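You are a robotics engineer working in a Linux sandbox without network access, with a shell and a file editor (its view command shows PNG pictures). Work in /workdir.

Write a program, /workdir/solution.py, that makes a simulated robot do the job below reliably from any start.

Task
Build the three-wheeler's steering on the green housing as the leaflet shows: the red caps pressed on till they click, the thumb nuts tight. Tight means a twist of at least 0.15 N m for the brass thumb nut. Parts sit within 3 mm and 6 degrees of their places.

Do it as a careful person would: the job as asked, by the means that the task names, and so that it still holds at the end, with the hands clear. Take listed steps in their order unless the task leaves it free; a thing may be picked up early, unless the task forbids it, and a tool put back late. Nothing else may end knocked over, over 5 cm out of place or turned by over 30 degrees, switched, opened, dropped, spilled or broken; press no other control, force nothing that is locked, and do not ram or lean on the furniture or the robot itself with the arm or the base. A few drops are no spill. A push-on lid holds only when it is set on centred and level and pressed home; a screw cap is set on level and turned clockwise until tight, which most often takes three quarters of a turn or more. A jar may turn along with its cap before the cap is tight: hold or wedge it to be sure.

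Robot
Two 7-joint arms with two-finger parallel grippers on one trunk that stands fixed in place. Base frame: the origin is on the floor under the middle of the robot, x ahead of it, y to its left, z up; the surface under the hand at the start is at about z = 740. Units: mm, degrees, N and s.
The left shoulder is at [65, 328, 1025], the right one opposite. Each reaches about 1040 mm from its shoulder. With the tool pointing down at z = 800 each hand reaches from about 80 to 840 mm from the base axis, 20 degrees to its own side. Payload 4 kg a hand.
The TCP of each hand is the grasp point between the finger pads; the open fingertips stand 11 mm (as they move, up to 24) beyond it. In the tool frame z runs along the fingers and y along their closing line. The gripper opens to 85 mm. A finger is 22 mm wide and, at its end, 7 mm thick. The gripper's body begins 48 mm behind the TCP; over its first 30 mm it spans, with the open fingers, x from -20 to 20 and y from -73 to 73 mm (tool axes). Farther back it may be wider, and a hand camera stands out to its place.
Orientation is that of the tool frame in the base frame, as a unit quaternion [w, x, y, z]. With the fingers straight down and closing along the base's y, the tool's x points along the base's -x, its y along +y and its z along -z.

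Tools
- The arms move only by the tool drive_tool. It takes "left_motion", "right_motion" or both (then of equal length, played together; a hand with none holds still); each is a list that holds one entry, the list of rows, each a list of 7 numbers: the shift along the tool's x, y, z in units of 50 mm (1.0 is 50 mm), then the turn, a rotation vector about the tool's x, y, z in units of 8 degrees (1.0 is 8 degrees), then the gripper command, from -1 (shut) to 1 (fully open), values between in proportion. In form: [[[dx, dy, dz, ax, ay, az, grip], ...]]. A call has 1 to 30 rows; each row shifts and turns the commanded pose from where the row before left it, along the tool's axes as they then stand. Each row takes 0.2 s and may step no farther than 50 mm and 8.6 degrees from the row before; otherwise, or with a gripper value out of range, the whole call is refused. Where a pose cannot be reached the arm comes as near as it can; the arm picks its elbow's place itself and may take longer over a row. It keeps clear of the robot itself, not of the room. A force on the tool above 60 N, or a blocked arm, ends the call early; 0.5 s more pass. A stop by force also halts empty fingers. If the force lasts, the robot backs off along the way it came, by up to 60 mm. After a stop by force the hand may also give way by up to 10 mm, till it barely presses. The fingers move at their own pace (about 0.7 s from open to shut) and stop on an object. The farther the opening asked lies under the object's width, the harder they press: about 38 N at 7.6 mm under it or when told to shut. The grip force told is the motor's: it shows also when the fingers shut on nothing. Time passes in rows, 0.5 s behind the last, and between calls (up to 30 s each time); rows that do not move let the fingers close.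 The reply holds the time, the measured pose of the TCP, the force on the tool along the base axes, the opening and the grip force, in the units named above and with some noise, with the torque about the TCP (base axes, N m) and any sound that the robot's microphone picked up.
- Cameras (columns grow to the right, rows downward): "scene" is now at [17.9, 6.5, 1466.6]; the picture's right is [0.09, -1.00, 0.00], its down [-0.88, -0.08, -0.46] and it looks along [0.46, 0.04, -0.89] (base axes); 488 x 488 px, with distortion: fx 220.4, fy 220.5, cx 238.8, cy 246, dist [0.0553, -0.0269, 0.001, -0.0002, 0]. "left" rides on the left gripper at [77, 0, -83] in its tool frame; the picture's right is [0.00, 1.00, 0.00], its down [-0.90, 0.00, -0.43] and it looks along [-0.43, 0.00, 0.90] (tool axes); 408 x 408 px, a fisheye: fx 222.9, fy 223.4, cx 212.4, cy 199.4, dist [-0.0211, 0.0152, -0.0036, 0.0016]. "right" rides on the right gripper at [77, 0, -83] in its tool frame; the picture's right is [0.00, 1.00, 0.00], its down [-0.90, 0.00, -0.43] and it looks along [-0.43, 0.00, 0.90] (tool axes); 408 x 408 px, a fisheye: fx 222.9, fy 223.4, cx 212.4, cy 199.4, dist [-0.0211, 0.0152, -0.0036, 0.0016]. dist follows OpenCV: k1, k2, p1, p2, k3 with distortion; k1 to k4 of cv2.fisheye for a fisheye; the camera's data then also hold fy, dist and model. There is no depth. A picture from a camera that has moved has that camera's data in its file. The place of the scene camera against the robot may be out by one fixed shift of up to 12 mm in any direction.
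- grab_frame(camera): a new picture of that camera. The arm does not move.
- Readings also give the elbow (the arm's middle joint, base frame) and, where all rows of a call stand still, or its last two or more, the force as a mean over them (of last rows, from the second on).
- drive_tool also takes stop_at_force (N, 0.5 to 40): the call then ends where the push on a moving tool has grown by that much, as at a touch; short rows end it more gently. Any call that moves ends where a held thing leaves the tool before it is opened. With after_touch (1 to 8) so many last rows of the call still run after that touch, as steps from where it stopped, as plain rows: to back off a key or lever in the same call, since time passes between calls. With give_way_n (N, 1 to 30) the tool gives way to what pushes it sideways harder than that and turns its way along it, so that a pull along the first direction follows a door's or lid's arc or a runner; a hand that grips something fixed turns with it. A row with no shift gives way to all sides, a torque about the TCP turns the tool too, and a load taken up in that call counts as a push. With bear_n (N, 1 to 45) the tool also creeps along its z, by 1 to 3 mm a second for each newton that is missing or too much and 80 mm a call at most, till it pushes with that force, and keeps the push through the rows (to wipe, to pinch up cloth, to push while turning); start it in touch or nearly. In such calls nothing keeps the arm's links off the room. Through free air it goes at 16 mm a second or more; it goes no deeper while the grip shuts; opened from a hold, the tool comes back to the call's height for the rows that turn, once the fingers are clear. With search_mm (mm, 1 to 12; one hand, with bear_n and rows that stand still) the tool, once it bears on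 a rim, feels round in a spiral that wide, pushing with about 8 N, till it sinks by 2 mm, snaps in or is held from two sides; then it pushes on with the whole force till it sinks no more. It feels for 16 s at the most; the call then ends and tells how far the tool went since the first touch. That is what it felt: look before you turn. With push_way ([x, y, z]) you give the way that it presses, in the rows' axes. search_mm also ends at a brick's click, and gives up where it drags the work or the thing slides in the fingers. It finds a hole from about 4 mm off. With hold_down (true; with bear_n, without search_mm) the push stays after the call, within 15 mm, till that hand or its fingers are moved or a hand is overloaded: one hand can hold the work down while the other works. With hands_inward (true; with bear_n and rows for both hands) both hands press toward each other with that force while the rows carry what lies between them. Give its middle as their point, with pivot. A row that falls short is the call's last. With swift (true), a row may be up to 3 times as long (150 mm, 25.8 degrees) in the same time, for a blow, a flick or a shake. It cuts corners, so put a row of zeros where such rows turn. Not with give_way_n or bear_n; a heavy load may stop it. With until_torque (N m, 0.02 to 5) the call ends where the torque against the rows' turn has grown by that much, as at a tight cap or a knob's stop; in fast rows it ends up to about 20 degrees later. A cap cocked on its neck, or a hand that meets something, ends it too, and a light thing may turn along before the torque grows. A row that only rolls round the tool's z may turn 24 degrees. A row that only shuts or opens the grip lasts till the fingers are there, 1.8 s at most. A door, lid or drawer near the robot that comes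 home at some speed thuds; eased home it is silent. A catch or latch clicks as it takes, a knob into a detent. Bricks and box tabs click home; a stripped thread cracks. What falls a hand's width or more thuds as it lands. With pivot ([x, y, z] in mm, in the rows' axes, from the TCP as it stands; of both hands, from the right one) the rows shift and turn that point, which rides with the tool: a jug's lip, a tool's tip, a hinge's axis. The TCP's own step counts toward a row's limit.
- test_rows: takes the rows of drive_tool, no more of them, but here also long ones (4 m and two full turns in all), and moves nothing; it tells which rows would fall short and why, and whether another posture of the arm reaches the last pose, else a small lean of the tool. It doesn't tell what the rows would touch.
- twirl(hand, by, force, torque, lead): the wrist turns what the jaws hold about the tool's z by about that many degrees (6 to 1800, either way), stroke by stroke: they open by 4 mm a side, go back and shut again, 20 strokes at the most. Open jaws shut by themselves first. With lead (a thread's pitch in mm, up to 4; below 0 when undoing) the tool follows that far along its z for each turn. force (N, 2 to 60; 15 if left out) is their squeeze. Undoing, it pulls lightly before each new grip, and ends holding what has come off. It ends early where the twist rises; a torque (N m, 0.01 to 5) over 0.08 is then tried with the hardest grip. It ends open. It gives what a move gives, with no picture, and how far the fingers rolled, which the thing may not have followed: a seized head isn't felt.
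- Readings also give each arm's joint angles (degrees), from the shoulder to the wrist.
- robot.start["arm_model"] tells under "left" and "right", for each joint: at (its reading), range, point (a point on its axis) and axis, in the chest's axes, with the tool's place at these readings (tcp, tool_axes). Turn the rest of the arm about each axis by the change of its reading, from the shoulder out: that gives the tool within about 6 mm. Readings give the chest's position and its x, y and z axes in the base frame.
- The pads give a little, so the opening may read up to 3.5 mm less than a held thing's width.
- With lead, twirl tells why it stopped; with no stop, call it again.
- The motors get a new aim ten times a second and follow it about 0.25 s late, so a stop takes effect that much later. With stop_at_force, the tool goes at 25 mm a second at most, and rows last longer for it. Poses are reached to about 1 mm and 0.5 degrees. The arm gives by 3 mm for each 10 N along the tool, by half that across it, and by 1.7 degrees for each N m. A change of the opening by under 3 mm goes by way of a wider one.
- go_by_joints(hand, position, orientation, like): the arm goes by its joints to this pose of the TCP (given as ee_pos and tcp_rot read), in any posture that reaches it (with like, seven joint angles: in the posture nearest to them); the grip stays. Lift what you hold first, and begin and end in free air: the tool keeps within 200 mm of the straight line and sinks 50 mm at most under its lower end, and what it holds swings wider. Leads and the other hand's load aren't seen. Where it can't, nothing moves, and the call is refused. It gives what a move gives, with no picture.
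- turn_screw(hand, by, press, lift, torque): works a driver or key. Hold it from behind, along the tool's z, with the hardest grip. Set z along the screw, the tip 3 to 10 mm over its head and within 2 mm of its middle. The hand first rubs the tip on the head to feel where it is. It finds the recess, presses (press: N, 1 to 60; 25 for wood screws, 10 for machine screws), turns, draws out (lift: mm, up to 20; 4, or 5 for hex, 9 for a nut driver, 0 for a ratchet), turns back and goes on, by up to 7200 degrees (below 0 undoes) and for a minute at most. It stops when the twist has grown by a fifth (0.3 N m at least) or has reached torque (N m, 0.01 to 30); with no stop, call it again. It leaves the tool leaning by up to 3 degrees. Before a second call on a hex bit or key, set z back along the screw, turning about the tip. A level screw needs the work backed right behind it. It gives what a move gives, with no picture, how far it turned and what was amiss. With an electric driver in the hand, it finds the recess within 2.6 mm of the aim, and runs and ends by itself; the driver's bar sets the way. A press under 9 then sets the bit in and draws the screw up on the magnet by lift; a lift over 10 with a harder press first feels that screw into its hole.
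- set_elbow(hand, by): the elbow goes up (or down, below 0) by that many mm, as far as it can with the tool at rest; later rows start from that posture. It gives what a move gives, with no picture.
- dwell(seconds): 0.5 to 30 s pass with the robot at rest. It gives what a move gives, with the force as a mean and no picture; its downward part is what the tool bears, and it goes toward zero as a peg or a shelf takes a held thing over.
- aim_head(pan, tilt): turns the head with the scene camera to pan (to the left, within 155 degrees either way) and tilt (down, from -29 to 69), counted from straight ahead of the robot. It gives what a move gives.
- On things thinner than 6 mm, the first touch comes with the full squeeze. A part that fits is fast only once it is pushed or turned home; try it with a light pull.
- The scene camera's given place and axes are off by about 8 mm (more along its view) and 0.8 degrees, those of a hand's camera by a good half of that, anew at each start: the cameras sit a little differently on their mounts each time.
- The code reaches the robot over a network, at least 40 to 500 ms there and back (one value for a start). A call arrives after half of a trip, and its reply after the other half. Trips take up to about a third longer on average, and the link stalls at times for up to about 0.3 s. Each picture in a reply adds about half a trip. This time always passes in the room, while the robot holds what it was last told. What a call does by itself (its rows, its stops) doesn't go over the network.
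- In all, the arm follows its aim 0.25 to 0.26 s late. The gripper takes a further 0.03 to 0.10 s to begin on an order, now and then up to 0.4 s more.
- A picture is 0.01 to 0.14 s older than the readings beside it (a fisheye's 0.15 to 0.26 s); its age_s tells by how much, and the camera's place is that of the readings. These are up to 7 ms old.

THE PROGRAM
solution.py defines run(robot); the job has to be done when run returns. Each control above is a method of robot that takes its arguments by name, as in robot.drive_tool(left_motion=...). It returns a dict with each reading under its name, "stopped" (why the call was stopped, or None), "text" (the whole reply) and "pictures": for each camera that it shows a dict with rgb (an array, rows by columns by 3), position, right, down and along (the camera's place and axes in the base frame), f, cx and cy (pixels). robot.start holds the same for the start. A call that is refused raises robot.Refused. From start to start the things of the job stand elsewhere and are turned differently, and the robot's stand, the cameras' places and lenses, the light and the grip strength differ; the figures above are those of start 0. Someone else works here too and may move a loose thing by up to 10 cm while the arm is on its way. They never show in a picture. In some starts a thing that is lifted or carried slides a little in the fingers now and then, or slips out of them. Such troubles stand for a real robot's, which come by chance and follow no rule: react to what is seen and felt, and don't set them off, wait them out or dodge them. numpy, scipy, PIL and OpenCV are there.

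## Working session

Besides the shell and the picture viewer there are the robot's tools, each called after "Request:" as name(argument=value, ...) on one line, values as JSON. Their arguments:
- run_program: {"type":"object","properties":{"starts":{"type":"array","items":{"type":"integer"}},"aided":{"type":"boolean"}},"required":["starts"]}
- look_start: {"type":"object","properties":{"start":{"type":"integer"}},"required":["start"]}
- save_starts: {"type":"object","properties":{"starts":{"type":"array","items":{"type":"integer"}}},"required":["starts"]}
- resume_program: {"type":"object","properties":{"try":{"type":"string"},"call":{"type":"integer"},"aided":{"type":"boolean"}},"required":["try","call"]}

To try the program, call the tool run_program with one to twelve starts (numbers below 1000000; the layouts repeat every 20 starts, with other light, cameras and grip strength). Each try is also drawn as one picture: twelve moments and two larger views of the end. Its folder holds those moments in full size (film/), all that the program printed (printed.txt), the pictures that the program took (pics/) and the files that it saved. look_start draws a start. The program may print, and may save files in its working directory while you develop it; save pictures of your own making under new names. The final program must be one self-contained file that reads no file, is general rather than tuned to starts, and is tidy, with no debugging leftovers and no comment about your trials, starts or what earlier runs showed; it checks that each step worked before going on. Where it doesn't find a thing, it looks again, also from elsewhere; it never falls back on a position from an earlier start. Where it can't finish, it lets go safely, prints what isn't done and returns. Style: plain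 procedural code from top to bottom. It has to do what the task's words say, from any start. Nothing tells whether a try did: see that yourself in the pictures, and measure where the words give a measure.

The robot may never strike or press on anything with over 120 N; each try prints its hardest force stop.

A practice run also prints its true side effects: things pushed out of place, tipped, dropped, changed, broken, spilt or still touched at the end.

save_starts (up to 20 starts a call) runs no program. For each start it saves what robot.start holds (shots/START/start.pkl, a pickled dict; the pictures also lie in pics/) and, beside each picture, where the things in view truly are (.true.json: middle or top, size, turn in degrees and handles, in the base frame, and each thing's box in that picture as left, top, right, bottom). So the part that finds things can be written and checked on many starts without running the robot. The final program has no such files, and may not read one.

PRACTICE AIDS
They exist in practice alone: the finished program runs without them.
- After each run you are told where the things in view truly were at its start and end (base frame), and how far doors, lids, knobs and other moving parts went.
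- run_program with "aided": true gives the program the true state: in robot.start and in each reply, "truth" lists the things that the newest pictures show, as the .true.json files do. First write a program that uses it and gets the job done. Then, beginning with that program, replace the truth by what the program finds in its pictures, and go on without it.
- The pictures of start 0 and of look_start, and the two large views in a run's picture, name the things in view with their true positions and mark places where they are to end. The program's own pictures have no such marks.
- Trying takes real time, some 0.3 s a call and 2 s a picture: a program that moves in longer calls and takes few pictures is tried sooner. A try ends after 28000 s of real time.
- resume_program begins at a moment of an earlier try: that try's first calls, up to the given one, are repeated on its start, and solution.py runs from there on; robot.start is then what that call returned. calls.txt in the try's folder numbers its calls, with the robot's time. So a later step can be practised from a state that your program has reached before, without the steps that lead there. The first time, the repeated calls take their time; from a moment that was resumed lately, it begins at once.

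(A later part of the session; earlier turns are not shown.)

```bash
cd /workdir && cat src/p7_handle.py src/p8_job.py
```

```text
# ---------------------------------------------------------------- picking and putting down

IN_HAND = np.array([0.8, 0.5, 0.25, 0.5, 1.5, 0.7])
SLID = np.array([0.35, 0.5, 4, 0.7, 4, 1])


def carried(part, arm):
    """Bring the held part's pose up to date with the hand, and give it."""
    part.pose = tool_pose(arm) @ part.hold
    return part.pose


def right_wheel(part, move):
    """Close the fingers that straddle a leaning wheel, moving the hand so that the wheel's foot can stay put."""
    arm, count = move.arm, int((move.begun.width - 18) / 3.4)
    feet = [min(apply(pose, part.looks[0][1].points), key=lambda point: point[2]) for pose in (move.pose, carried(part, arm))]
    path = [shifted(arm.aim, share * (feet[0] - feet[1])) for share in np.linspace(0, 1, count)]
    drive(arm, path, openings=np.linspace(move.begun.width - 3, 18, count).tolist())


def pick(part, move):
    """Close the fingers on the part, a little deeper after a miss; False if it has moved or is not gripped as planned."""
    arm, width = move.arm, move.begun.width
    tool = move.pose @ move.begun.pose
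    arm.opening = opening = min(width + hand_room(tool, width, surroundings(part))[0], 85)
    if not travel(arm, backed(tool, APPROACH)):
        note("no travel")  #D
        return False
    found = fit([take_view(arm)], part.looks, part.pose, screens(part), [2, 2, 0, 0, 0, 2])
    change = found.pose[:3, 3] - part.pose[:3, 3]
    note("recheck", found.share, found.evidence, change)  #D
    if (found.evidence < -3 and found.share < 0.28) or np.linalg.norm(change) > 4:
        return False
    deeper = 1.2 * (part.misses % 3)
    tool = shifted(tool, change / 2 - deeper * Z)
    settle(arm, backed(tool, APPROACH - 6), 0.8)
    if feel(arm, (APPROACH - 6) * tool[:3, 2]) or distance(tool_pose(arm), tool) < 3:
        settle(arm, tool)
        off = apply(inverse(tool_pose(arm)), tool[:3, 3] + deeper * Z)
        part.hold = shifted(inverse(move.grasp.pose), off * [1, 0, 1])
        if move.begun is not move.grasp:
            right_wheel(part, move)
        set_fingers(arm, 0)
    note("gripped", opening_of(arm), width, apply(inverse(arm.aim), tool_pose(arm)[:3, 3]))  #D
    if holding(arm) and abs(opening_of(arm) - move.grasp.width) < 3.5:
        part.misses = 0
        return True
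    part.pose, part.misses = move.pose, part.misses + 1
    let_go(arm, opening)
    return False


def let_go(arm, opening):
    set_fingers(arm, opening)
    feel(arm, -APPROACH * arm.aim[:3, 2], 15, 5)


def lift(part, arm):
    """Raise the gripped part clear of where it lay, first drawing it out from under any overhang."""
    pose, things = carried(part, arm), surroundings(part)
    starts = [45 * (gap(part.solid, pose, *thing) < 1) for thing in things]
    ways = [np.zeros(3)] + [turn(Z, a) @ X * far for far in (10, 20, 35, 55) for a in range(180, 540, 30)]
    load = [(part.solid, shifted(pose, 3 * Z))] + [(solid, shifted(arm.aim, 3 * Z)) for solid in hand_solids(opening_of(arm))]
    for way in ways:
        if (all(gap(part.solid, shifted(pose, way + z * Z), *thing, 130 * Z) > 0.9 for z, thing in zip(starts, things))
                and all(gap(*one, *thing, way) > min(gap(*one, *thing), 1) - 0.5 for one in load for thing in things)):
            if way.any():
                note("draw out", way)  #D
                feel(arm, 3 * Z, 12)
                feel(arm, way, 12)
            break
    on_pin = gap(part.solid, pose, FITTINGS, state.housing) < 0
    feel(arm, (max(part.entry + 4, 25) if on_pin else 25) * Z, 15, 5)
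    return holding(arm)


def measure_hold(part, view):
    """Fit the part's pose in the fingers, where it may have slid down or turned."""
    expected, things, closing = view.tool @ part.hold, screens(part), view.tool[:3, 1]
    level = unit(np.cross(closing, Z))
    axes = np.array([level, closing, np.cross(level, closing)]).T
    scale = 3 if is_large(part) else 1
    found = fit([view], part.looks, expected, things, scale * IN_HAND, (4, 3, 2, 2), axes)
    guesses = [shifted(expected, -down * axes[:, 2]) for down in (0, 3, 7)]
    if part.name == "knuckle":
        wheel = fit([view], part.looks[:1], expected, things, scale * SLID, (16, 12, 8, 4), axes)
        guesses += sorted((rolled(part, wheel.pose, roll) for roll in range(0, 360, 10)),
                          key=lambda pose: -body_match(part, [view], pose, things))[:4]
    slid = max((fit([view], part.looks, guess, things, scale * SLID, (4 * scale, 4, 3, 2, 2), axes) for guess in guesses),
               key=by_evidence)
    note("hold", found.share, found.evidence, delta(view.tool, expected, found.pose), "slid", slid.share, slid.evidence, delta(view.tool, expected, slid.pose))  #D
    sunk = expected[2, 3] - slid.pose[2, 3] > 1.7
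    if slid.share > found.share + (0.15 if not sunk else 0.07 if is_large(part) else -0.05):
        found = slid
    if found.share > 0.4:
        part.hold = inverse(view.tool) @ found.pose
    part.pose = view.tool @ part.hold
    mark(view, part)  #D


def put_down(part, arm, pose):
    """Lower the held part onto the ground in this pose and let go of it; False if it was not got there."""
    tool = pose @ inverse(part.hold)
    if not travel(arm, shifted(tool, 25 * Z), part):
        return False
    set_down(part, arm)
    return True


def set_down(part, arm):
    """Lower the held part until it rests on whatever is under it, and let go."""
    for _ in range(3):
        height = lowest(part, carried(part, arm)) - TABLE_Z
        feel(arm, -(height + 6) * Z, 3, 2)
        if clearance(part.solid, carried(part, arm), surroundings(part)) < 12:
            break
    note("set down", part.pose[:3, 3], clearance(part.solid, part.pose, surroundings(part)))  #D
    let_go(arm, opening_of(arm) + max(hand_room(shifted(arm.aim, Z), opening_of(arm), surroundings(part))[0], 5))


# ---------------------------------------------------------------- fitting parts

def track_housing(views):
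    """The housing has some play in its cradle: measure it anew, and move what is fitted along."""
    things = [(solid, pose) for solid, pose in screens() if solid is not DECK]
    found = fit(views, HOUSING_LOOKS, state.housing, things, [2, 2, 0, 0, 0, 1.5])
    note("housing", found.share, found.evidence, delta(np.eye(4), np.eye(4), found.pose))  #D
    if found.share > 0.45:
        for part in state.parts:
            if part.fitted:
                part.pose = found.pose @ inverse(state.housing) @ part.pose
        state.housing = found.pose


def track_pins(views):
    """Measure the fitted knuckles, which swing freely, and give the tips of their pins."""
    tips = []
    for part in state.parts:
        if part.name == "knuckle":
            found = fit(views, part.looks, part.pose, screens(part), [6, 1.5, 0.3, 1, 0.7, 8], (8, 6, 4, 3, 2, 2))
            part.pose = found.pose if found.share > 0.45 else part.pose
            pin = fit(views, part.looks[:0:-1], part.pose, screens(part), [0.7, 0.7, 0, 0, 0, 1], (2, 2))
            tips.append(apply(pin.pose, [-50, 0, 29]))
            note("pin", found.share, apply(inverse(state.housing) @ part.pose, [-50, 0, 29]), pin.share, pin.evidence, apply(inverse(state.housing), tips[-1]))  #D
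    return tips


def aim_for(part, arm):
    """Measure the held part and its place in one picture, and give the pose it has to reach."""
    carried(part, arm)
    view = take_view(arm)
    track_housing([view])
    measure_hold(part, view)
    goal = state.housing @ part.goal
    if part.name in ("rod", "cap"):
        state.pins = track_pins([view])
    if part.name == "cap":
        goal[:2, 3] = min(state.pins, key=lambda tip: abs(tip[1] - goal[1, 3]))[:2]
    return goal


def lower(part, arm, goal, start, force=4.0):
    """Line the part up `start` above the goal and lower it until it touches; gives the height left."""
    settle(arm, shifted(goal, start * Z) @ inverse(part.hold))
    feel(arm, -(start + 3) * Z, force, 1.5)
    note("lowered", delta(np.eye(4), goal, carried(part, arm)), state.reading[arm.name + "_ft_force"], state.reading["stopped"] is not None)  #D
    return carried(part, arm)[2, 3] - goal[2, 3]


def thread_rod(part, arm, goal):
    """Hook one eye over its pin, draw that knuckle along till the other eye meets its pin, and level the rod."""
    offsets = [apply(inverse(goal), tip)[1] - 68 * side for tip, side in zip(state.pins, SIDES)]
    first = int(abs(offsets[1]) > abs(offsets[0]))
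    side = SIDES[first]
    along = unit((state.pins[0] - state.pins[1]) * [1, 1, 0])
    level = np.array([np.cross(along, Z), along, Z]).T
    tilted = level @ turn(X, -4 * side)
    hooked = pose_of([*state.pins[first][:2], goal[2, 3] + part.entry - 2], tilted) @ pose_of(-68 * side * Y)
    if lower(part, arm, hooked, 5, 2.5) > 0.3:
        return False
    middle = state.pins[1 - first] + 68 * side * along
    settle(arm, pose_of([*middle[:2], goal[2, 3] + part.entry], tilted) @ inverse(part.hold))
    tool = pose_of([*middle[:2], goal[2, 3] + part.entry - 3], level) @ inverse(part.hold)
    drive(arm, [arm.aim @ inverse(tool_pose(arm)) @ tool], 0.6, stop_at_force=2.5)
    note("levelled", delta(np.eye(4), goal, carried(part, arm)), state.reading[arm.name + "_ft_force"], state.reading[arm.name + "_wrist_torque"], state.reading["stopped"] is not None)  #D
    return carried(part, arm)[2, 3] < goal[2, 3] + part.entry - 1


def seat(part, arm, goal):
    """Lower the held part into its place, feeling round for it where it catches; True if it went home."""
    if part.name == "rod" and not thread_rod(part, arm, goal):
        return False
    height = lower(part, arm, goal, part.entry + (-2.5 if part.name == "rod" else 2.5))
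    if part.short + 1 < height < part.entry - 3:
        press(arm, 18 if part.name == "cap" else 7)
    if carried(part, arm)[2, 3] - goal[2, 3] > part.short + 1.8 and not clicked():
        press(arm, 15 if part.name == "cap" else 10, search_mm=3)
        note("searched", delta(np.eye(4), goal, carried(part, arm)))  #D
    x, y, height = carried(part, arm)[:3, 3] - goal[:3, 3] - part.short * Z
    if not holding(arm) or height > 5.5 or np.hypot(x, y) > (2.2 if part.name == "block" else 5):
        return False
    return clicked() or (height < 1.8 and part.name != "nut") or caught(arm)


def caught(arm):
    """Whether the held part resists a small push to the side, as it does on a pin or in a slot."""
    start = arm.aim
    free = feel(arm, 4 * X, 4, 0.7)
    drive(arm, [start], 2)
    note("caught", not free)  #D
    return not free


def clicked():
    return any("snap" in sound for sound in state.sounds)


def click_home(arm):
    """Press the cap until it is heard to click."""
    for force in (12, 22, 35):
        if not clicked():
            press(arm, force)
    return clicked()


def tighten(part, arm):
    """Twirl the nut down its stud, gripped anew on the stud's axis, until it takes the full twist."""
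    stud = (state.housing @ part.goal)[:3, 3]
    for _ in range(6):
        set_fingers(arm, 34)
        settle(arm, pose_of(stud + (fingertip(24) - 0.5) * Z, up_turn(-arm.aim[:3, 2]) @ arm.aim[:3, :3]), 0.5)
        set_fingers(arm, 0)
        if abs(opening_of(arm) - 24) > 3:
            return False
        press(arm, 6)
        state.reading = state.robot.twirl(hand=arm.name, by=1080, force=20, torque=0.25, lead=1.0)
        arm.aim, arm.opening = tool_pose(arm), opening_of(arm)
        note("twirled", tool_pose(arm)[:3, 3] - stud, state.reading.get("fingers rolled"))  #D
        if "rose to the torque" in (state.reading["stopped"] or ""):
            return True
    return False


def insert(part, arm):
    """Bring the held part to its place, fix it there and let go; False if it would not go in."""
    above = shifted(state.housing @ part.goal, (part.entry + 14) * Z)
    state.sounds.clear()
    done = False
    if travel(arm, above @ inverse(part.hold), part):
        for attempt in range(5):
            goal = shifted(aim_for(part, arm), turn(Z, 90 * attempt) @ X * 0.7 * (attempt > 0))
            done = seat(part, arm, goal) and (part.name != "cap" or click_home(arm))
            if done or not holding(arm):
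                break
            feel(arm, (above[2, 3] - carried(part, arm)[2, 3]) * Z, 20)
    if not done:
        return False
    done = part.name != "nut" or tighten(part, arm)
    width = opening_of(arm)
    let_go(arm, width + max(hand_room(shifted(arm.aim, Z), width, surroundings(part))[0], 4.5))
    part.pose = goal
    return done


def steady(view):
    """Correct a view's camera place by the housing's outline in it."""
    things = [(solid, pose) for solid, pose in screens() if solid is not DECK]
    found = fit([view], HOUSING_LOOKS, state.housing, things, [1, 1, 0.5, 0.2, 0.2, 0.3], (3, 2, 2))
    view.pose = state.housing @ inverse(found.pose) @ view.pose
    view.eye = view.pose[:3, 3]


def sits_right(part):
    """Look at the part's place from several sides and tell whether the part sits there."""
    goal, views = state.housing @ part.goal, []
    arm = max(state.arms.values(), key=lambda one: distance(one.aim, one.home))
    for sides, margin in ((((50, 55), (110, 75), (250, 60)), 0.8), (((180, 45), (90, 40)), 1)):
        views += [look(arm, goal[:3, 3], 175, -arm.side * heading, pitch) for heading, pitch in sides]
        track_housing(views)
        for view in views:
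            steady(view)
        goal = state.housing @ part.goal
        found = fit(views, part.looks, goal, screens(part), [2, 2, 1.5, 3, 3, 6])
        part.pose = found.pose
        tilt = np.degrees(np.arccos(min(part.pose[2, 2], 1)))
        note("sits", found.share, found.evidence, delta(np.eye(4), goal, part.pose))  #D
        [mark(view, part) for view in views]  #D
        if found.share > 0.45 and distance(part.pose, goal) < 3 * margin and tilt < 6 * margin and angle(part.pose, goal) < 12:
            return part.name != "knuckle" or right_way_round(part, views)
    return False


# ---------------------------------------------------------------- the job

def carry_out(part, move, aside=False):
    """Pick the part and take it where the move leads; True if it was fitted."""
    arm, origin = move.arm, move.pose
    note("MOVE", arm.name, move.grasp.width, "cost", move.cost, "stand", round(angle(move.begun.pose, move.grasp.pose)), "tool", (move.pose @ move.grasp.pose)[:3, 2], "rest", None if move.rest is None else (move.rest[:3, 3], move.rest[2, :3]))  #D
    if not pick(part, move):
        return False
    if lift(part, arm):
        measure_hold(part, take_view(arm))
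        planned = inverse(move.grasp.pose)
        if distance(inverse(part.hold), move.grasp.pose) > 4 or angle(part.hold, planned) > 8:
            move = replan(part, move, aside)
            note("REPLAN", move and (move.cost, move.rest is None))  #D
        if move:
            part.hold, origin = part.hold @ inverse(move.turn), origin @ inverse(move.turn)
            if move.rest is not None:
                put_down(part, arm, move.rest)
            elif insert(part, arm):
                return True
    if holding(arm) and not put_down(part, arm, origin) and holding(arm):
        set_down(part, arm)
    if arm.opening == 0:
        note("LOST")  #D
        carried(part, arm)
        let_go(arm, 30)
    return False


def loose_parts(but):
    return [part for part in state.parts if part is not but and part.pose is not None and not part.fitted]


def put_aside(part):
    """Move a loose part to free ground; False if no hand can get at it."""
    move = locate(part) and plan(part, aside=True)
    if move:
        carry_out(part, move, aside=True)
    return bool(move)


def make_room(part):
    """Move the nearest loose part out of the way of one that no hand can get at."""
    for other in sorted(loose_parts(part), key=lambda other: gap(other.solid, other.pose, part.solid, part.pose))[:2]:
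        if gap(other.solid, other.pose, part.solid, part.pose) < 80 and put_aside(other):
            return


def clear_place(part):
    """Take a loose part away that lies where this one is to go."""
    for other in loose_parts(part):
        if gap(part.solid, state.housing @ part.goal, other.solid, other.pose, part.entry * Z) < 1:
            note("CLEAR:", other.name)  #D
            put_aside(other)


def attempt(part):
    """Find the part and make its next move; True once it sits in its place, None if it was not found."""
    note("=====", part.name, part.goal[1, 3])  #D
    clear_place(part)
    if not locate(part):
        note("NOT FOUND")  #D
        return None
    compare(part)  #D
    move = plan(part)
    if not move:
        note("NO PLAN")  #D
        make_room(part)
    return bool(move) and carry_out(part, move) and sits_right(part)


def free_hands():
    """Set down whatever a hand still holds, and take both hands away."""
    for arm in sorted(state.arms.values(), key=lambda one: -distance(one.aim, one.home)):
        arm.aim = tool_pose(arm)
        if holding(arm):
            feel(arm, (TABLE_Z - arm.aim[2, 3]) * Z, 3, 2)
            let_go(arm, opening_of(arm) + 8)
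        travel(arm, arm.home)


def install(part):
    """Fit one part, starting over from where it then lies whenever a step fails."""
    outcomes = []
    while True not in outcomes and len(outcomes) < 16 and outcomes.count(None) < 3:
        try:
            outcomes.append(attempt(part))
        except state.robot.Refused as refusal:
            print("The robot refused a move:", refusal)
            outcomes.append(False)
            free_hands()
    compare(part)  #D
    return outcomes[-1] is True


def take_stock():
    """Find the housing, calibrate both hand cameras on it and note where all parts lie."""
    for arm in state.arms.values():
        set_posture(arm, arm.home)
    place = spot_housing()
    if place is None:
        return False
    state.cloth = [solid_of(box(-400, 400, -600, 600, TABLE_Z, 55))]
    views = []
    for arm in state.arms.values():
        set_board(arm, pose_of(place))
    for arm in state.arms.values():
        own = calibrate(arm) or calibrate(arm)
        note("board", arm.board[:3, 3], turn_vector(arm.board[:3, :3]), arm.lens, turn_vector(arm.lens_turn), arm.tint)  #D
        if not own:
            return False
        views += own
    state.cloth = spot_cloth(views)
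    survey(state.parts, views)
    [compare(part) for part in state.parts]  #D
    return True


def run(robot):
    wake(robot)
    if take_stock():
        for part in state.parts:
            checkpoint(part)  #D
            part.fitted = install(part)
            if not part.fitted:
                break
    else:
        print("The green housing was not found.")
    free_hands()
    missing = [part.name for part in state.parts if not part.fitted]
    print("Not fitted: " + ", ".join(missing) if missing else "The steering is built.")
```

```bash
cd /workdir && cat src/p4_vision.py
```

```text
# ---------------------------------------------------------------- pictures

def ramp(value, low, high):
    return np.clip((value - low) / (high - low), 0, 1)


HUES = {"green": (105, 35, 0.25), "pink": (335, 17, 0.3), "blue": (220, 22, 0.3), "teal": (185, 22, 0.3),
        "yellow": (47, 10, 0.61), "orange": (25, 10, 0.6), "brass": (42, 11, 0.58), "red": (3, 12, 0.4)}


def colour_map(view, colour, glints=True):
    """For each pixel, from 0 to 1, how well it has this colour, or may be a glint on such a thing."""
    if colour not in view.maps:
        smooth = cv2.GaussianBlur(view.rgb, (0, 0), 0.6) * view.arm.tint.astype(np.float32) / 255
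        hue, vivid, bright = cv2.split(cv2.cvtColor(smooth, cv2.COLOR_RGB2HSV))
        if colour == "black":
            shares = [ramp(bright, 0.3, 0.2) * ramp(vivid, 0.55, 0.4)]
        elif colour == "silver":
            shares = [ramp(bright, 0.12, 0.2) * ramp(vivid + 0.25 * bright, 0.47, 0.39),
                      0.55 * ramp(bright, 0.44, 0.34) * ramp(vivid, 0.6, 0.5) * (np.abs(hue - 30) < 25)]
        else:
            middle, spread, least = HUES[colour]
            off = np.abs((hue - middle + 180) % 360 - 180)
            tinged = ramp(off, spread + 3, spread - 3) * ramp(vivid, least - 0.06, least + 0.06)
            shares = [tinged * ramp(bright, 0.2, 0.36), tinged * ramp(bright, 0.1, 0.18)]
            if colour in ("orange", "brass"):
                shares += [ramp(bright, 0.83, 0.91) * ramp(vivid, 0.14, 0.24) * (off < 35), ramp(view.rgb[..., 1], 240, 252)]
            if colour in ("orange", "brass", "yellow"):
                shares.append(ramp(np.abs(hue - 68), 20, 16) * ramp(vivid, least - 0.26, least - 0.16))
            if colour == "orange":
                shares.append(ramp(np.abs(hue - 42), 14, 10) * ramp(vivid, 0.7, 0.8) * ramp(bright, 0.62, 0.52))
            if colour in ("orange", "red"):
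                shares.append(ramp(off, spread + 3, spread) * ramp((hue + 90) % 360, 119, 116)
                              * ramp(vivid, 0.2, 0.28) * ramp(bright, 0.35, 0.5))
        view.maps[colour] = shares[0].astype(np.float32), np.max(shares, axis=0).astype(np.float32)
    return view.maps[colour][glints]


def place_camera(view):
    """Work out where the camera was, from the hand's readings and the camera's mount."""
    back = inverse(view.arm.board)
    view.tool = back @ view.raw_tool
    view.pose = back @ pose_of(view.raw_tool[:3, 3] + view.axes @ view.arm.lens, view.axes @ view.arm.lens_turn)
    view.eye = view.pose[:3, 3]


def take_view(arm):
    picture = state.robot.grab_frame(camera=arm.name)["pictures"][arm.name]
    axes = Rotation.from_matrix(np.array([picture[k] for k in ("right", "down", "along")]).T).as_matrix()
    view = SimpleNamespace(arm=arm, rgb=np.asarray(picture["rgb"], np.float32), maps={}, axes=axes,
                           raw_tool=arm.board @ tool_pose(arm), opening=opening_of(arm),
                           focal=np.array([picture["f"], picture["fy"]]),
                           centre=np.array([picture["cx"], picture["cy"]]), dist=np.array(picture["dist"]))
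    if arm.lens is None:
        arm.lens = (np.array(picture["position"]) - view.raw_tool[:3, 3]) @ axes
    place_camera(view)
    return view


def bulge(view, off_axis):
    k1, k2, k3, k4 = view.dist
    square = off_axis ** 2
    return 1 + square * (k1 + square * (k2 + square * (k3 + square * k4)))


def project(view, points):
    local = (points - view.eye) @ view.pose[:3, :3]
    radius = np.hypot(local[..., 0], local[..., 1]) + 1e-9
    off_axis = np.minimum(np.arctan2(radius, local[..., 2]), 1.4)
    return view.centre + view.focal * local[..., :2] * (off_axis * bulge(view, off_axis) / radius)[..., None]


def rays(view, pixels):
    flat = (pixels - view.centre) / view.focal
    radius = off_axis = np.linalg.norm(flat, axis=-1, keepdims=True) + 1e-9
    for _ in range(4):
        off_axis = radius / bulge(view, off_axis)
    return np.concatenate([flat / radius * np.sin(off_axis), np.cos(off_axis)], -1) @ view.pose[:3, :3].T


def sample(image, pixels, how=cv2.INTER_LINEAR):
    return cv2.remap(image, pixels.astype(np.float32), None, how)


def in_sight(view, points, things):
    """Which points the picture shows, clear of its rim, of the hand and of these things."""
    half = view.rgb.shape[0] / 2
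    seen = np.linalg.norm(project(view, points) - half, axis=1) < half - 4
    things = things + [(solid, view.tool) for solid in hand_solids(view.opening)[:2]]
    seen[seen] = ~hidden(view.eye, points[seen], things)
    return seen


# ---------------------------------------------------------------- fitting outlines

def outline(view, solid, pose, spacing):
    """Points on the solid's outline as this camera sees it, and the outline's direction there."""
    points = apply(pose, solid.points)
    local = (points - view.eye) @ up_turn(points.mean(0) - view.eye).T
    flat = local[:, :2] / np.maximum(local[:, 2:], 1) * view.focal[0]
    hulls = [start + cv2.convexHull(flat[start:start + len(lump)].astype(np.float32), returnPoints=False)[:, 0]
             for start, lump in zip(solid.starts, solid.lumps)]
    a, b = np.concatenate(hulls), np.concatenate([piece for hull in hulls for piece in (hull[1:], hull[:1])])
    sides = flat[b] - flat[a]
    lengths = np.hypot(sides[:, 0], sides[:, 1]) + 1e-9
    ends = np.cumsum(lengths)
    along = np.arange(spacing / 2, min(ends[-1], 5000), spacing)
    k = np.searchsorted(ends, along)
    share = ((ends[k] - along) / lengths[k])[:, None]
    if len(hulls) > 1:
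        spots = local[a[k]] * share + local[b[k]] * (1 - share)
        spots = spots[:, :2] / np.maximum(spots[:, 2:], 1) * view.focal[0]
        outward = sides[:, ::-1] * [1, -1] / lengths[:, None]
        firsts = np.cumsum([0] + [len(hull) for hull in hulls[:-1]])
        outside = np.maximum.reduceat(spots @ outward.T - np.sum(flat[a] * outward, axis=1), firsts, axis=1)
        alone = (outside < 1).sum(1) < 2
        k, share = k[alone], share[alone]
    return points[a[k]] * share + points[b[k]] * (1 - share), unit(points[b[k]] - points[a[k]])


def match_edges(view, looks, pose, things, reach):
    """Seek the picture's edge across each outline point, up to `reach` pixels to either side.

    Each row holds the point (3), how its shift moves it outward in the picture (3), how far
    outward the edge lies, and whether there is one.
    """
    rows = [np.zeros((0, 8))]
    for colour, solid in looks:
        points, ways = outline(view, solid, pose, 2.0 if reach < 4 else 3.5)
        seen = in_sight(view, points, things + [(other, pose) for _, other in looks if other is not solid])
        if not seen.any():
            continue
        points, ways = points[seen], ways[seen]
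        pixels = project(view, points)
        change = project(view, points[:, None] + 0.1 * np.eye(3)) * 10 - pixels[:, None] * 10
        along = unit(np.einsum("nk,nkp->np", ways, change))
        outward = along[:, ::-1] * [1, -1]
        steps = np.arange(-reach - 3, reach + 3.1, 0.5)
        line = pixels[:, None] + outward[:, None] * steps[:, None]
        profile = sum(sample(view.rgb, line + along[:, None] * d, cv2.INTER_CUBIC) for d in (-0.5, 0.5))
        contrast = np.linalg.norm(gaussian_filter1d(profile, 1.0, axis=1, order=1), axis=2)
        own = sample(colour_map(view, colour), line)
        drop = np.maximum(own[:, 3:-9], own[:, :-12]) - np.minimum(own[:, 9:-3], own[:, 12:])
        before, here, after = contrast[:, 5:-7], contrast[:, 6:-6], contrast[:, 7:-5]
        merit = (here * drop * (drop > 0.3) * (here >= before) * (here >= after)
                 * np.exp(-0.5 * (steps[6:-6] / reach) ** 2))
        best = np.arange(len(points)), merit.argmax(1)
        fine = 0.25 * (before - after)[best] / np.minimum((before - 2 * here + after)[best], -1e-6)
        rows.append(np.c_[points, np.einsum("nkp,np->nk", change, outward),
                          steps[6:-6][best[1]] + np.clip(fine, -0.3, 0.3), merit[best] > 2])
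    return np.vstack(rows)


def edge_equations(edges, centre, reach):
    """Weighted linear equations for the shift and the turn about `centre` that close the misfits."""
    weight = edges[:, 7] / np.sqrt(1 + (edges[:, 6] / max(0.5, reach / 3)) ** 2)
    slopes = np.c_[edges[:, 3:6], np.radians(np.cross(edges[:, :3] - centre, edges[:, 3:6]))]
    return slopes * weight[:, None], edges[:, 6] * weight


def judge(views, looks, pose, things):
    """A pose with the share of its visible outline that has an edge, and the evidence in sum."""
    edges = np.vstack([match_edges(view, looks, pose, things, 2) for view in views])
    matched = np.sum(edges[:, 7] * np.exp(-0.5 * (edges[:, 6] / 0.9) ** 2))
    return SimpleNamespace(pose=pose, share=matched / max(len(edges), 12), evidence=matched - 0.4 * len(edges))


def fit(views, looks, pose, things, slack, reaches=(6, 4, 3, 2, 2), axes=np.eye(3)):
    """Move a pose until its outline lies on the pictures' edges, and judge it.

    `slack` tells how far it may well be off, along the three axes and about them.
    """
    to_board = np.kron(np.eye(2), axes) * slack
    moved = np.zeros(6)
    for reach in reaches:
        edges = np.vstack([match_edges(view, looks, pose, things, reach) for view in views])
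        centre = apply(pose, looks[0][1].middles[0])
        for _ in range(3):
            slopes, misfits = edge_equations(edges, centre, reach)
            slopes = slopes @ to_board
            step = np.linalg.solve(slopes.T @ slopes + np.eye(6), slopes.T @ misfits - moved)
            moved += step
            shift, roll = np.split(to_board @ step, 2)
            edges[:, 6] -= np.sum(edges[:, 3:6] * (shift + np.cross(np.radians(roll), edges[:, :3] - centre)), axis=1)
            pose = shifted(turned_about(pose, centre, turn(roll)), shift)
    return judge(views, looks, pose, things)


def best_fit(views, looks, guesses, things, slack, reaches):
    """Fit from many guesses in the first views, and carry on with the better ones in all views."""
    fits = sorted((fit(views[:3], looks, guess, things, slack, reaches) for guess in guesses), key=by_evidence)
    return max((fit(views, looks, found.pose, things, slack) for found in fits[-3:]), key=by_evidence)


def by_evidence(found):
    return found.evidence


# ---------------------------------------------------------------- the housing and the cameras' mounts

HOUSING_LOOKS = [("green", DECK)]
LYING = np.array([10, 10, 5, 0.01, 0.01, 20])
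FREE = np.array([10, 10, 5, 15, 15, 20])


def spot_housing():
    """Roughly where the housing is in the base frame: the head camera's largest bright green patch."""
    for pan, tilt in ((0, 52), (25, 52), (-25, 52), (0, 35)):
        state.reading = state.robot.aim_head(pan=pan, tilt=tilt)
        picture = state.robot.grab_frame(camera="scene")["pictures"]["scene"]
        red, green, blue = cv2.split(cv2.GaussianBlur(np.asarray(picture["rgb"], np.float32), (0, 0), 1))
        mask = ((green > 1.2 * red) & (green > 1.7 * blue) & (green > 30)).astype(np.uint8)
        _, _, stats, middles = cv2.connectedComponentsWithStats(mask)
        lens = np.array([[picture["f"], 0, picture["cx"]], [0, picture["fy"], picture["cy"]], [0, 0, 1]])
        for k in 1 + np.argsort(-stats[1:, cv2.CC_STAT_AREA]):
            u, v = cv2.undistortPoints(middles[k].reshape(1, 1, 2), lens, np.array(picture["dist"])).ravel()
            ray = np.array([u, v, 1]) @ [picture["right"], picture["down"], picture["along"]]
            depth = (740 - TABLE_Z - picture["position"][2]) / ray[2]
            area = stats[k, cv2.CC_STAT_AREA] * (depth / picture["f"]) ** 2 / abs(ray[2])
            if depth > 0 and 14000 < area < 34000:
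                return np.array(picture["position"]) + depth * ray + 22 * X
    return None


def camera_pose(target, away, heading, pitch):
    """The tool's pose whose camera looks at the target from this far, heading this way and pitched down."""
    rotation = turn(Z, heading) @ turn(Y, 115.5 + pitch)
    return pose_of(target - rotation @ (np.array([77, 0, -83]) + away * np.array([-0.43, 0, 0.903])), rotation)


def look(arm, target, away, heading, pitch):
    """A view of the target, from the nearest place to the wished one that is clear and in reach."""
    things = surroundings()
    changes = [(dh, dp, da) for dh in range(-180, 180, 15) for dp in range(-30, 50, 8) for da in (0, 40, 90, 160)]
    for dh, dp, da in sorted(changes, key=lambda c: abs(c[0]) / 2 + abs(c[1]) + c[2] / 3):
        pose = camera_pose(np.array(target, float), away + da, heading + dh, pitch + dp)
        if strain(arm, pose) < 0.8 and min(clearance(s, pose, things) for s in hand_solids(85)) > 18:
            arm.opening = 85.0
            travel(arm, pose)
            break
    return take_view(arm)


def patches(view, colour, mask=True):
    """The picture's patches of a colour, as the ray through each one's middle and its solid angle."""
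    _, _, stats, middles = cv2.connectedComponentsWithStats(((colour_map(view, colour, False) > 0.5) & mask).astype(np.uint8))
    return [(ray, area / view.focal[0] ** 2) for ray, area in zip(rays(view, middles[1:]), stats[1:, cv2.CC_STAT_AREA])
            if ray[2] < -0.4 and area > 12]


def at_height(view, ray, height):
    return view.eye + ray * (height - view.eye[2]) / ray[..., 2:]


def balance_colours(arm, views):
    """Take the board's bare wood as the measure of this camera's brightness and colour cast."""
    wood = np.array([[x, y * s, BOARD_Z] for x in range(-100, 170, 20) for y in range(105, 185, 15) for s in SIDES])
    seen = [sample(view.rgb, project(view, wood)[None])[0][in_sight(view, wood, [(DECK, np.eye(4))])] for view in views]
    arm.tint = np.array([150, 125, 92]) / np.median(np.vstack(seen), axis=0)
    for view in views:
        view.maps.clear()


def adjust_mount(arm, views):
    """Fit the board's frame and the camera's true mount together to the housing's outline."""
    things = [(FITTINGS, np.eye(4)), (BOARD, np.eye(4))]
    for reach in (14, 10, 6, 4, 3, 2, 2, 2):
        slopes, misfits = [0.2 * np.eye(10)], [np.zeros(10)]
        for view in views:
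            place_camera(view)
            edges = match_edges(view, HOUSING_LOOKS, np.eye(4), things, reach)
            of_housing, misfit = edge_equations(edges, np.zeros(3), reach)
            of_camera, _ = edge_equations(edges, view.eye, reach)
            slopes.append(np.c_[of_housing[:, [0, 1, 2, 5]], -of_camera @ np.kron(np.eye(2), view.axes)])
            misfits.append(misfit)
        step = np.linalg.lstsq(np.vstack(slopes), np.hstack(misfits), rcond=None)[0]
        set_board(arm, pose_of(step[:3], turn(Z, step[3])))
        arm.lens, arm.lens_turn = arm.lens + step[4:7], turn(step[7:]) @ arm.lens_turn
    for view in views:
        place_camera(view)
    return judge(views, HOUSING_LOOKS, np.eye(4), things).share > 0.5


def calibrate(arm):
    """Take views all round the housing and over the table; none are given if the housing is not found."""
    views = [look(arm, (0, 0, 0), away, -arm.side * heading, pitch)
             for away, heading, pitch in ((240, 90, 85), (210, 90, 42), (210, 135, 65), (220, 190, 95), (230, 250, 80))]
    balance_colours(arm, views)
    green = patches(views[0], "green")
    if not green:
        return []
    middle = at_height(views[0], max(green, key=lambda patch: patch[1])[0], 0)
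    guesses = [pose_of(middle, turn(Z, yaw)) @ pose_of(10 * X) for yaw in range(-45, 46, 15)]
    set_board(arm, best_fit(views[:1], HOUSING_LOOKS, guesses, [], [20, 20, 20, 0, 0, 30], (16, 12, 5)).pose)
    if not adjust_mount(arm, views):
        return []
    views += overview(arm)
    return views if adjust_mount(arm, views) else []


def overview(arm):
    """Views that cover this arm's half of the table."""
    return [look(arm, (x, y * arm.side, TABLE_Z), 330, 180, pitch)
            for x, y, pitch in ((40, 200, 92), (40, 420, 92), (-150, 420, 66), (-150, 170, 66))]


def wake(robot):
    state.robot, state.reading = robot, robot.start
    state.cloth, state.sounds, state.hand_solids = [], [], {}
    state.housing, state.parts = np.eye(4), leaflet_order()
    state.arms = {1: make_arm("left", 1), -1: make_arm("right", -1)}
```

```bash
cd /workdir && cat src/p5_find.py; cat dev/log.py
```

```text
# ---------------------------------------------------------------- finding the parts

def screens(*but):
    """What can hide a part from a camera."""
    return [(solid, pose) for solid, pose in surroundings(*but)
            if not any(solid is other for other in (TABLE, WALLS, *state.cloth))]


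def table_mask(view):
    """The pixels that show the table, not the hand, the leaflet or the room around."""
    if "table" not in view.maps:
        size = view.rgb.shape[0]
        grid = np.stack(np.meshgrid(*[np.arange(4, size, 8)] * 2), -1)
        ways = rays(view, grid.reshape(-1, 2))
        points = at_height(view, ways, BOARD_Z)
        seen = (ways[:, 2] < -0.35) & (np.abs(points[:, :2]) < [410, 610]).all(1)
        seen[seen] = in_sight(view, points[seen], [(LEAFLET, np.eye(4))])
        view.maps["table"] = cv2.resize(seen.reshape(grid.shape[:2]).astype(np.float32), (size, size)) > 0.6
    return view.maps["table"]


def sightings(part, views):
    """Where the views agree on a patch of this part's colour and size, the surest places first."""
    colour, solid = part.looks[0]
    least, middle, most = np.sort(np.ptp(solid.points, axis=0))
    others = [(other.solid, other.pose) for other in state.parts if other is not part and other.pose is not None]
    others += [(FITTINGS, state.housing)] if colour == "silver" else []
    lines = []
    for view in views:
        for ray, spread in patches(view, colour, table_mask(view)):
            for floor in (0, BOARD_Z, TABLE_Z):
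                place = at_height(view, ray, floor + 0.45 * middle)
                if ground(place) > floor - 1:
                    break
            away = np.linalg.norm(place - view.eye)
            area = spread * away ** 2
            if 0.5 * least * middle < area < 2 * middle * most and not hidden(view.eye, (place + 8 * ray)[None], others)[0]:
                lines.append((place, np.eye(3) - np.outer(ray, ray), min(area, least * most) / away))
    if not lines:
        return []
    points, across, weights = map(np.array, zip(*lines))
    near, places = 6 + 0.1 * most, []
    while weights.max() > 0 and len(places) < 8:
        tries = []
        for point in points[weights > 0]:
            place = point
            for scale in (2, 1, 1):
                misses = np.linalg.norm(np.einsum("nij,nj->ni", across, points - place), axis=1)
                votes = weights / (1 + (misses / near / scale) ** 6)
                pulls = across * (votes / votes.sum())[:, None, None]
                place = np.linalg.solve(pulls.sum(0) + 0.003 * np.eye(3), np.einsum("nij,nj->i", pulls, points) + 0.003 * point)
            tries.append((votes.sum(), place, misses < max(near, misses[weights > 0].min() + 1)))
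        _, place, used = max(tries, key=lambda one: one[0])
        places.append(np.array([*place[:2], max(place[2], ground(place) + least / 2)]))
        weights = weights * ~used
    return places


def fill(views, looks, pose):
    """How much of the outline's inside has the right colour in the views."""
    colour, solid = looks[0]
    inside = apply(pose, np.vstack([middle + share * (lump[::len(lump) // 24 + 1] - middle)
                                    for lump, middle in zip(solid.lumps, solid.middles) for share in (0.6, 0.85)]))
    return np.mean([sample(colour_map(view, colour, False), project(view, inside)[None]).mean() for view in views])


def centred(part, rotation, place):
    return pose_of(place - rotation @ part.looks[0][1].middles[0], rotation)


def on_holder(place):
    return BOARD_Z + 1 < ground(place) < BOARD_Z + 9


def may_lean(part, pose):
    """Whether a part that lies flat in this pose has anything beside it to lean on, or rocks as the rod does."""
    beside = clearance(part.solid, shifted(pose, 6 * Z), surroundings(part)) < 3.5
    return part.name == "rod" or (beside and not on_holder(pose[:3, 3])) or lowest(part, pose) > ground(pose[:3, 3]) + 2


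def borne(part, found):
    """The fit, marked down if it would have the part sink into the ground or hang in the air."""
    sunk = -clearance(part.solid, found.pose, [(TABLE, np.eye(4)), (BOARD, np.eye(4)), (DECK, state.housing)])
    found.share -= 0.15 * ramp(max(sunk, clearance(part.solid, found.pose, surroundings(part))), 1.5, 3.5)
    return found


def identify_plain(part, views, place, things):
    """Try every way a part can lie flat; let it lean only if that fits clearly better."""
    flats = []
    for up in part.rests[:1 if on_holder(place) else None]:
        guesses = []
        for yaw in range(0, 360, 15):
            guess = pose_of(rotation=turn(Z, yaw) @ up_turn(up))
            if all(np.sum(guess * (other @ part.turns), axis=(1, 2)).max() < 3.97 for other in guesses):
                guesses.append(guess)
        guesses = sorted((shifted(guess, place) for guess in guesses), key=lambda pose: -fill(views, part.looks, pose))
        flats += [fit(views[:3], part.looks, guess, things, LYING, (10, 6, 3)) for guess in guesses[:2]]
    goal = state.housing @ part.goal
    if np.hypot(*(place - goal[:3, 3])[:2]) < 20:
        flats += [fit(views[:3], part.looks, shifted(goal, z * Z), things, LYING, (6, 3)) for z in (0, 5, 10)]
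    best = [one.pose for one in sorted(flats, key=by_evidence)[-4:]]
    flat = max((borne(part, fit(views, part.looks, pose, things, LYING, (4, 2))) for pose in best),
               key=lambda one: one.share + 0.05 * (one.pose[2, 2] > 0.9))
    leaning = max((borne(part, fit(views, part.looks, pose, things, FREE, (8, 6, 4, 3, 2, 2))) for pose in best),
                  key=by_evidence)
    return leaning if leaning.share > flat.share + 0.08 and may_lean(part, flat.pose) else flat


def rolled(part, pose, degrees):
    """A knuckle's pose turned about its wheel's axle."""
    return pose @ turned_about(np.eye(4), part.looks[0][1].middles[0], turn(Y, degrees))


def body_match(part, views, pose, things):
    """How many more of the visible spots on a knuckle's body are black than are not."""
    spots = apply(pose, [[x, 0, 10.3] for x in range(-52, 0, 6)] + [[0, 0, z] for z in (4, 12, 20)])
    things = things + [(part.looks[0][1], pose)]
    return sum((sample(colour_map(view, "black"), project(view, spots)[None])[0] - 0.6) @ in_sight(view, spots, things)
               for view in views)


def identify_knuckle(part, views, place, things):
    """Fit the wheel first, then find on which side of it the body sits and how it is turned."""
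    guesses = [centred(part, turn(Z, yaw) @ turn(X, lean), place)
               for lean, yaw in [(90, 0)] + [(30, yaw) for yaw in range(0, 360, 30)]]
    wheel = best_fit(views, part.looks[:1], guesses, things, FREE, (16, 12, 8, 4))
    if wheel.share < 0.4:
        return wheel
    guesses = [rolled(part, wheel.pose @ turned_about(np.eye(4), part.looks[0][1].middles[0], flip), roll)
               for flip in HALF_TURNS[:2] for roll in range(0, 360, 15)]
    guesses = [guess for guess in guesses if lowest(part, guess) > TABLE_Z - 9] or guesses
    guesses.sort(key=lambda pose: -body_match(part, views, pose, things))
    return max((fit(views, part.looks, guess, things, FREE) for guess in guesses[:5]), key=by_evidence)


def identify(part, views, place):
    """The part's most likely pose with its middle near this place, from the views that show it best."""
    radius = np.linalg.norm(part.solid.points - part.looks[0][1].middles[0], axis=1).max()
    probes = place + radius * box(-0.5, 0.5, -0.5, 0.5, 0, 0.2)
    views = sorted(views, key=lambda view: np.linalg.norm(view.eye - place)
                   / (in_sight(view, probes, screens(part)).mean() ** 2 + 0.01))[:4]
    things = in_the_way(screens(part), [view.eye for view in views], place, radius + 5)
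    found = (identify_knuckle if part.name == "knuckle" else identify_plain)(part, views, place, things)
    middle = apply(found.pose, part.looks[0][1].middles[0])
    on_its_pin = np.hypot(*(middle - (state.housing @ part.goal)[:3, 3])[:2]) < 5 and middle[2] > 0
    if middle[2] < TABLE_Z or (inside(middle, screens(part)) and not on_its_pin):
        found.share = 0
    elif part.name != "knuckle":
        found.share *= ramp(max(fill([view], part.looks, found.pose) for view in views), 0.2, 0.6)
    return found


def mirrored(pose):
    """Where the other knuckle would be if its wheel and arm lay as this one's do."""
    return pose @ pose_of(24 * Z, turn(X, 180))


def survey(parts, views):
    """Give each of these parts its pose from the views; twins go to the side of their places."""
    for name in ("knuckle", "plate", "cap", "block", "rod", "bush", "nut", "reflector"):
        twins, fits = [part for part in parts if part.name == name], []
        for place in sightings(twins[0], views)[:len(twins) + 4] if twins else []:
            if sum(found.share > 0.8 for found in fits) < len(twins):
                fits.append(identify(twins[0], views, place))
        poses = []
        for found in sorted(fits, key=lambda found: -found.share):
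            if found.share > 0.5 and all(gap(twins[0].solid, found.pose, twins[0].solid, pose) > -2 for pose in poses):
                poses.append(found.pose)
        for part, pose in zip(twins, sorted(poses[:len(twins)], key=lambda pose: -pose[1, 3])):
            part.pose = mirrored(pose) if name == "knuckle" and part is not twins[0] else pose


def spot_cloth(views):
    """The heap of cloth beside the board, if there is one, as a solid to keep clear of."""
    masks = [(colour_map(view, "teal") > 0.5) & table_mask(view) for view in views]
    view, mask = max(zip(views, masks), key=lambda pair: pair[1].sum())
    if mask.sum() < 1500:
        return []
    rim = max(cv2.findContours(mask.astype(np.uint8), cv2.RETR_EXTERNAL, cv2.CHAIN_APPROX_NONE)[0], key=len)
    foot = at_height(view, rays(view, cv2.convexHull(rim)[:, 0]), TABLE_Z + 25) - 25 * Z
    return [solid_of(np.vstack([foot, foot - 30 * unit(foot - foot.mean(0)) + 70 * Z]))]


def examine(part, place, again=True):
    """Look closely from several sides for the part near this place; True if it is found."""
    arm, views, found = nearest_arm(place), [], None
    sides = [(-arm.side * heading, pitch) for heading, pitch in ((125, 55), (180, 85), (235, 55), (80, 50), (180, 45))]
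    if part.name == "knuckle":
        x, y, _ = middle_of(part) - apply(part.pose, 12 * Z)
        sides[:3] = [(np.degrees(np.arctan2(y, x)) + aside, 42) for aside in (-70, 0, 70)]
    for heading, pitch in sides:
        views.append(look(arm, place, 200 if is_large(part) else 165, heading, pitch))
        if len(views) < 3:
            continue
        places = sorted(sightings(part, views)[:4], key=lambda other: np.linalg.norm(other - place))
        fits = [identify(part, views, other) for other in places[:2] + [place] if np.linalg.norm(other - place) < 160]
        found = max(fits, key=lambda one: one.share * (one.evidence > 10))
        if found.share > 0.72:
            break
    if found.share < 0.52 or found.evidence < 10:
        return False
    part.pose = found.pose
    if again and (np.linalg.norm(middle_of(part) - place) > 35 or found.share < 0.65):
        return examine(part, middle_of(part), False)
    above_ground = lowest(part, part.pose) - ground(middle_of(part))
    if abs(above_ground) < 2.5 and not is_large(part):
        part.pose = shifted(part.pose, -above_ground * Z)
    if part.name == "cap" and not on_holder(middle_of(part)):
        find_hole(part, arm, views)
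    return part.name != "knuckle" or right_way_round(part, views)


def find_hole(part, arm, views):
    """A cap's outline is the same from both ends: turn its pose so that its foot is the end with the dark hole."""
    x, y, z = part.pose[:3, 2]
    if abs(z) < 0.7:
        views = views + [look(arm, middle_of(part), 165, np.degrees(np.arctan2(y * s, x * s)), 38) for s in SIDES]
    vote = 0
    for view in views:
        end = np.sign(part.pose[:3, 2] @ (view.eye - middle_of(part)))
        facing = abs(part.pose[:3, 2] @ unit(view.eye - middle_of(part)))
        hole, rim = (apply(part.pose, cylinder(0, 0, radius, 6 * end, 6 * end, 8)) for radius in (1, 5))
        if facing > 0.45 and in_sight(view, hole, screens(part)).all():
            dark, light = (np.median(sample(view.rgb, project(view, ring)[None])[0, :, 0]) for ring in (hole, rim))
            vote += end * facing * (dark / light - 0.85)
            note("hole", end, facing, dark / light)  #D
    if vote < 0:
        part.pose = part.pose @ pose_of(rotation=turn(Y, 180))


def right_way_round(part, views):
    """Tell the two mirror knuckles apart by their pins; if they were mixed up, swap them and say False."""
    twin = next(other for other in state.parts if other.name == part.name and other is not part)
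    own, other = (fit(views, one.looks, pose, screens(part), FREE) for one, pose in ((part, part.pose), (twin, mirrored(part.pose))))
    if twin.fitted or other.evidence < own.evidence + 8:
        return True
    part.pose, twin.pose = None if twin.pose is None else mirrored(twin.pose), other.pose
    return False


def locate(part):
    """Find the part where it was last seen, or else anywhere on the table."""
    last = np.zeros(3) if part.pose is None else middle_of(part)
    if part.pose is not None and examine(part, np.array([*last[:2], min(last[2], ground(last) + 45)])):
        return True
    first = nearest_arm(last)
    for arm in (first, state.arms[-first.side]):
        part.pose = None
        views = overview(arm) + [look(arm, (x, 60 * arm.side, BOARD_Z), 260, -arm.side * heading, pitch)
                                 for x, heading, pitch in ((-60, 150, 45), (60, 80, 50))]
        fits = [identify(part, views, place) for place in sightings(part, views)]
        for found in sorted(fits, key=lambda one: -one.share)[:2]:
            part.pose = found.pose
            if found.share > 0.2 and examine(part, middle_of(part)):
                return True
    part.pose = None
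    return False




# ---- development logging (not part of the final program)
import pickle, time, os, copy
np.set_printoptions(suppress=True, precision=1, linewidth=200)
DEV = SimpleNamespace(f=open('log.txt', 'w', buffering=1), calls=0, truth=[], views=[], marks=[], pics=0)
def fmt(a):
    if isinstance(a, (float, np.floating)): return f'{a:.2f}'
    if isinstance(a, tuple): return '(' + ' '.join(map(fmt, a)) + ')'
    return str(a)
def note(*a): print(f"{state.reading['time']:7.1f} #{DEV.calls}", *map(fmt, a), file=DEV.f)
def delta(frame, a, b): return np.r_[(b[:3, 3] - a[:3, 3]) @ frame[:3, :3], turn_vector(b[:3, :3] @ a[:3, :3].T) @ frame[:3, :3]]
def compare(part):
    if part.pose is None: return note('  ?', part.name, 'MISSING')
    q = part.solid.points; c = apply(part.pose, (q.min(0) + q.max(0)) / 2); arm = nearest_arm(c)
    ts = [(apply(inverse(arm.board), t['centre']), t) for t in DEV.truth if part.name in t['name']]
    extra = ()
    if ts:
        tc, t = min(ts, key=lambda x: np.linalg.norm(x[0] - c)); extra = ('truth', tc, 'err', c - tc, 'tilt', t['tilt'], 'yaw', t['yaw'])
    note('  ?', part.name, c, 'tilt', round(np.degrees(np.arccos(np.clip(part.pose[2, 2], -1, 1)))), part.pose[2, :3], *extra)
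def mark(view, part):
    if holding(view.arm):
        q = part.solid.points; c = apply(part.pose, (q.min(0) + q.max(0)) / 2)
        ts = [(apply(inverse(view.arm.board), t['centre']), t) for t in DEV.last if part.name in t['name']]
        if ts:
            tc, t = min(ts, key=lambda x: np.linalg.norm(x[0] - c))
            note('  intool', part.name, apply(inverse(view.tool), tc), 'err', (c - tc) @ view.tool[:3, :3], 'tilt', round(np.degrees(np.arccos(np.clip(part.pose[2, 2], -1, 1)))), t['tilt'])
    DEV.marks.append(dict(n=view.n, part=[p is part for p in state.parts].index(True), poses=[p.pose for p in state.parts], housing=state.housing))
def snapshot():
    return dict(arms=state.arms, cloth=state.cloth, housing=state.housing, parts=[(p.pose, p.fitted) for p in state.parts], calls=DEV.calls)
def dump():
    pickle.dump(dict(snapshot(), views=DEV.views, marks=DEV.marks), open('data.pkl', 'wb'))
def checkpoint(part):
    k = [p is part for p in state.parts].index(True); note('checkpoint', k)
    pickle.dump(snapshot(), open(f'cp{k}.pkl', 'wb')); dump()
class Spy:
    def __init__(self, robot): self.r = robot; self.start = robot.start; self.Refused = robot.Refused
    def __getattr__(self, name):
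        def call(**kw):
            DEV.calls += 1
            r = getattr(self.r, name)(**kw)
            if name == 'grab_frame':
                DEV.pics += 1
                new = [t for t in r.get('truth', []) if 'tilt' in t]
                for n in {t['name'] for t in new}:
                    mine = [t for t in new if t['name'] == n]; old = [t for t in DEV.truth if t['name'] == n]
                    old = [o for o in old if all(np.linalg.norm(np.subtract(o['centre'], t['centre'])) > 10 for t in mine)]
                    DEV.truth = [t for t in DEV.truth if t['name'] != n] + (mine + old)[:2]
                DEV.last = new
            else:
                heard = [l for l in r['text'].splitlines() if l.startswith('heard')]
                if heard or (r['stopped'] and 'as much as was asked' not in r['stopped'] and 'it sank and' not in r['stopped']): note('   !', name, heard, (r['stopped'] or '')[:90], r['left_ft_force'], r['right_ft_force'])
            return r
        return call
_take_view = take_view
def take_view(arm):
    v = _take_view(arm); v.n = len(DEV.views)
    DEV.views.append(dict(side=arm.side, call=DEV.calls, pic=DEV.pics, truth=DEV.last, poses=[p.pose for p in state.parts], housing=state.housing, **{k: getattr(v, k) for k in ('axes', 'raw_tool', 'opening', 'focal', 'centre', 'dist')}))
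    return v
_examine = examine
def examine(part, place, *a):
    ok = _examine(part, place, *a); note('examined', part.name, place, ok); return ok
_run = run
def run(robot):
    try: _run(Spy(robot))
    finally: dump(); note('END cpu', time.process_time())
```

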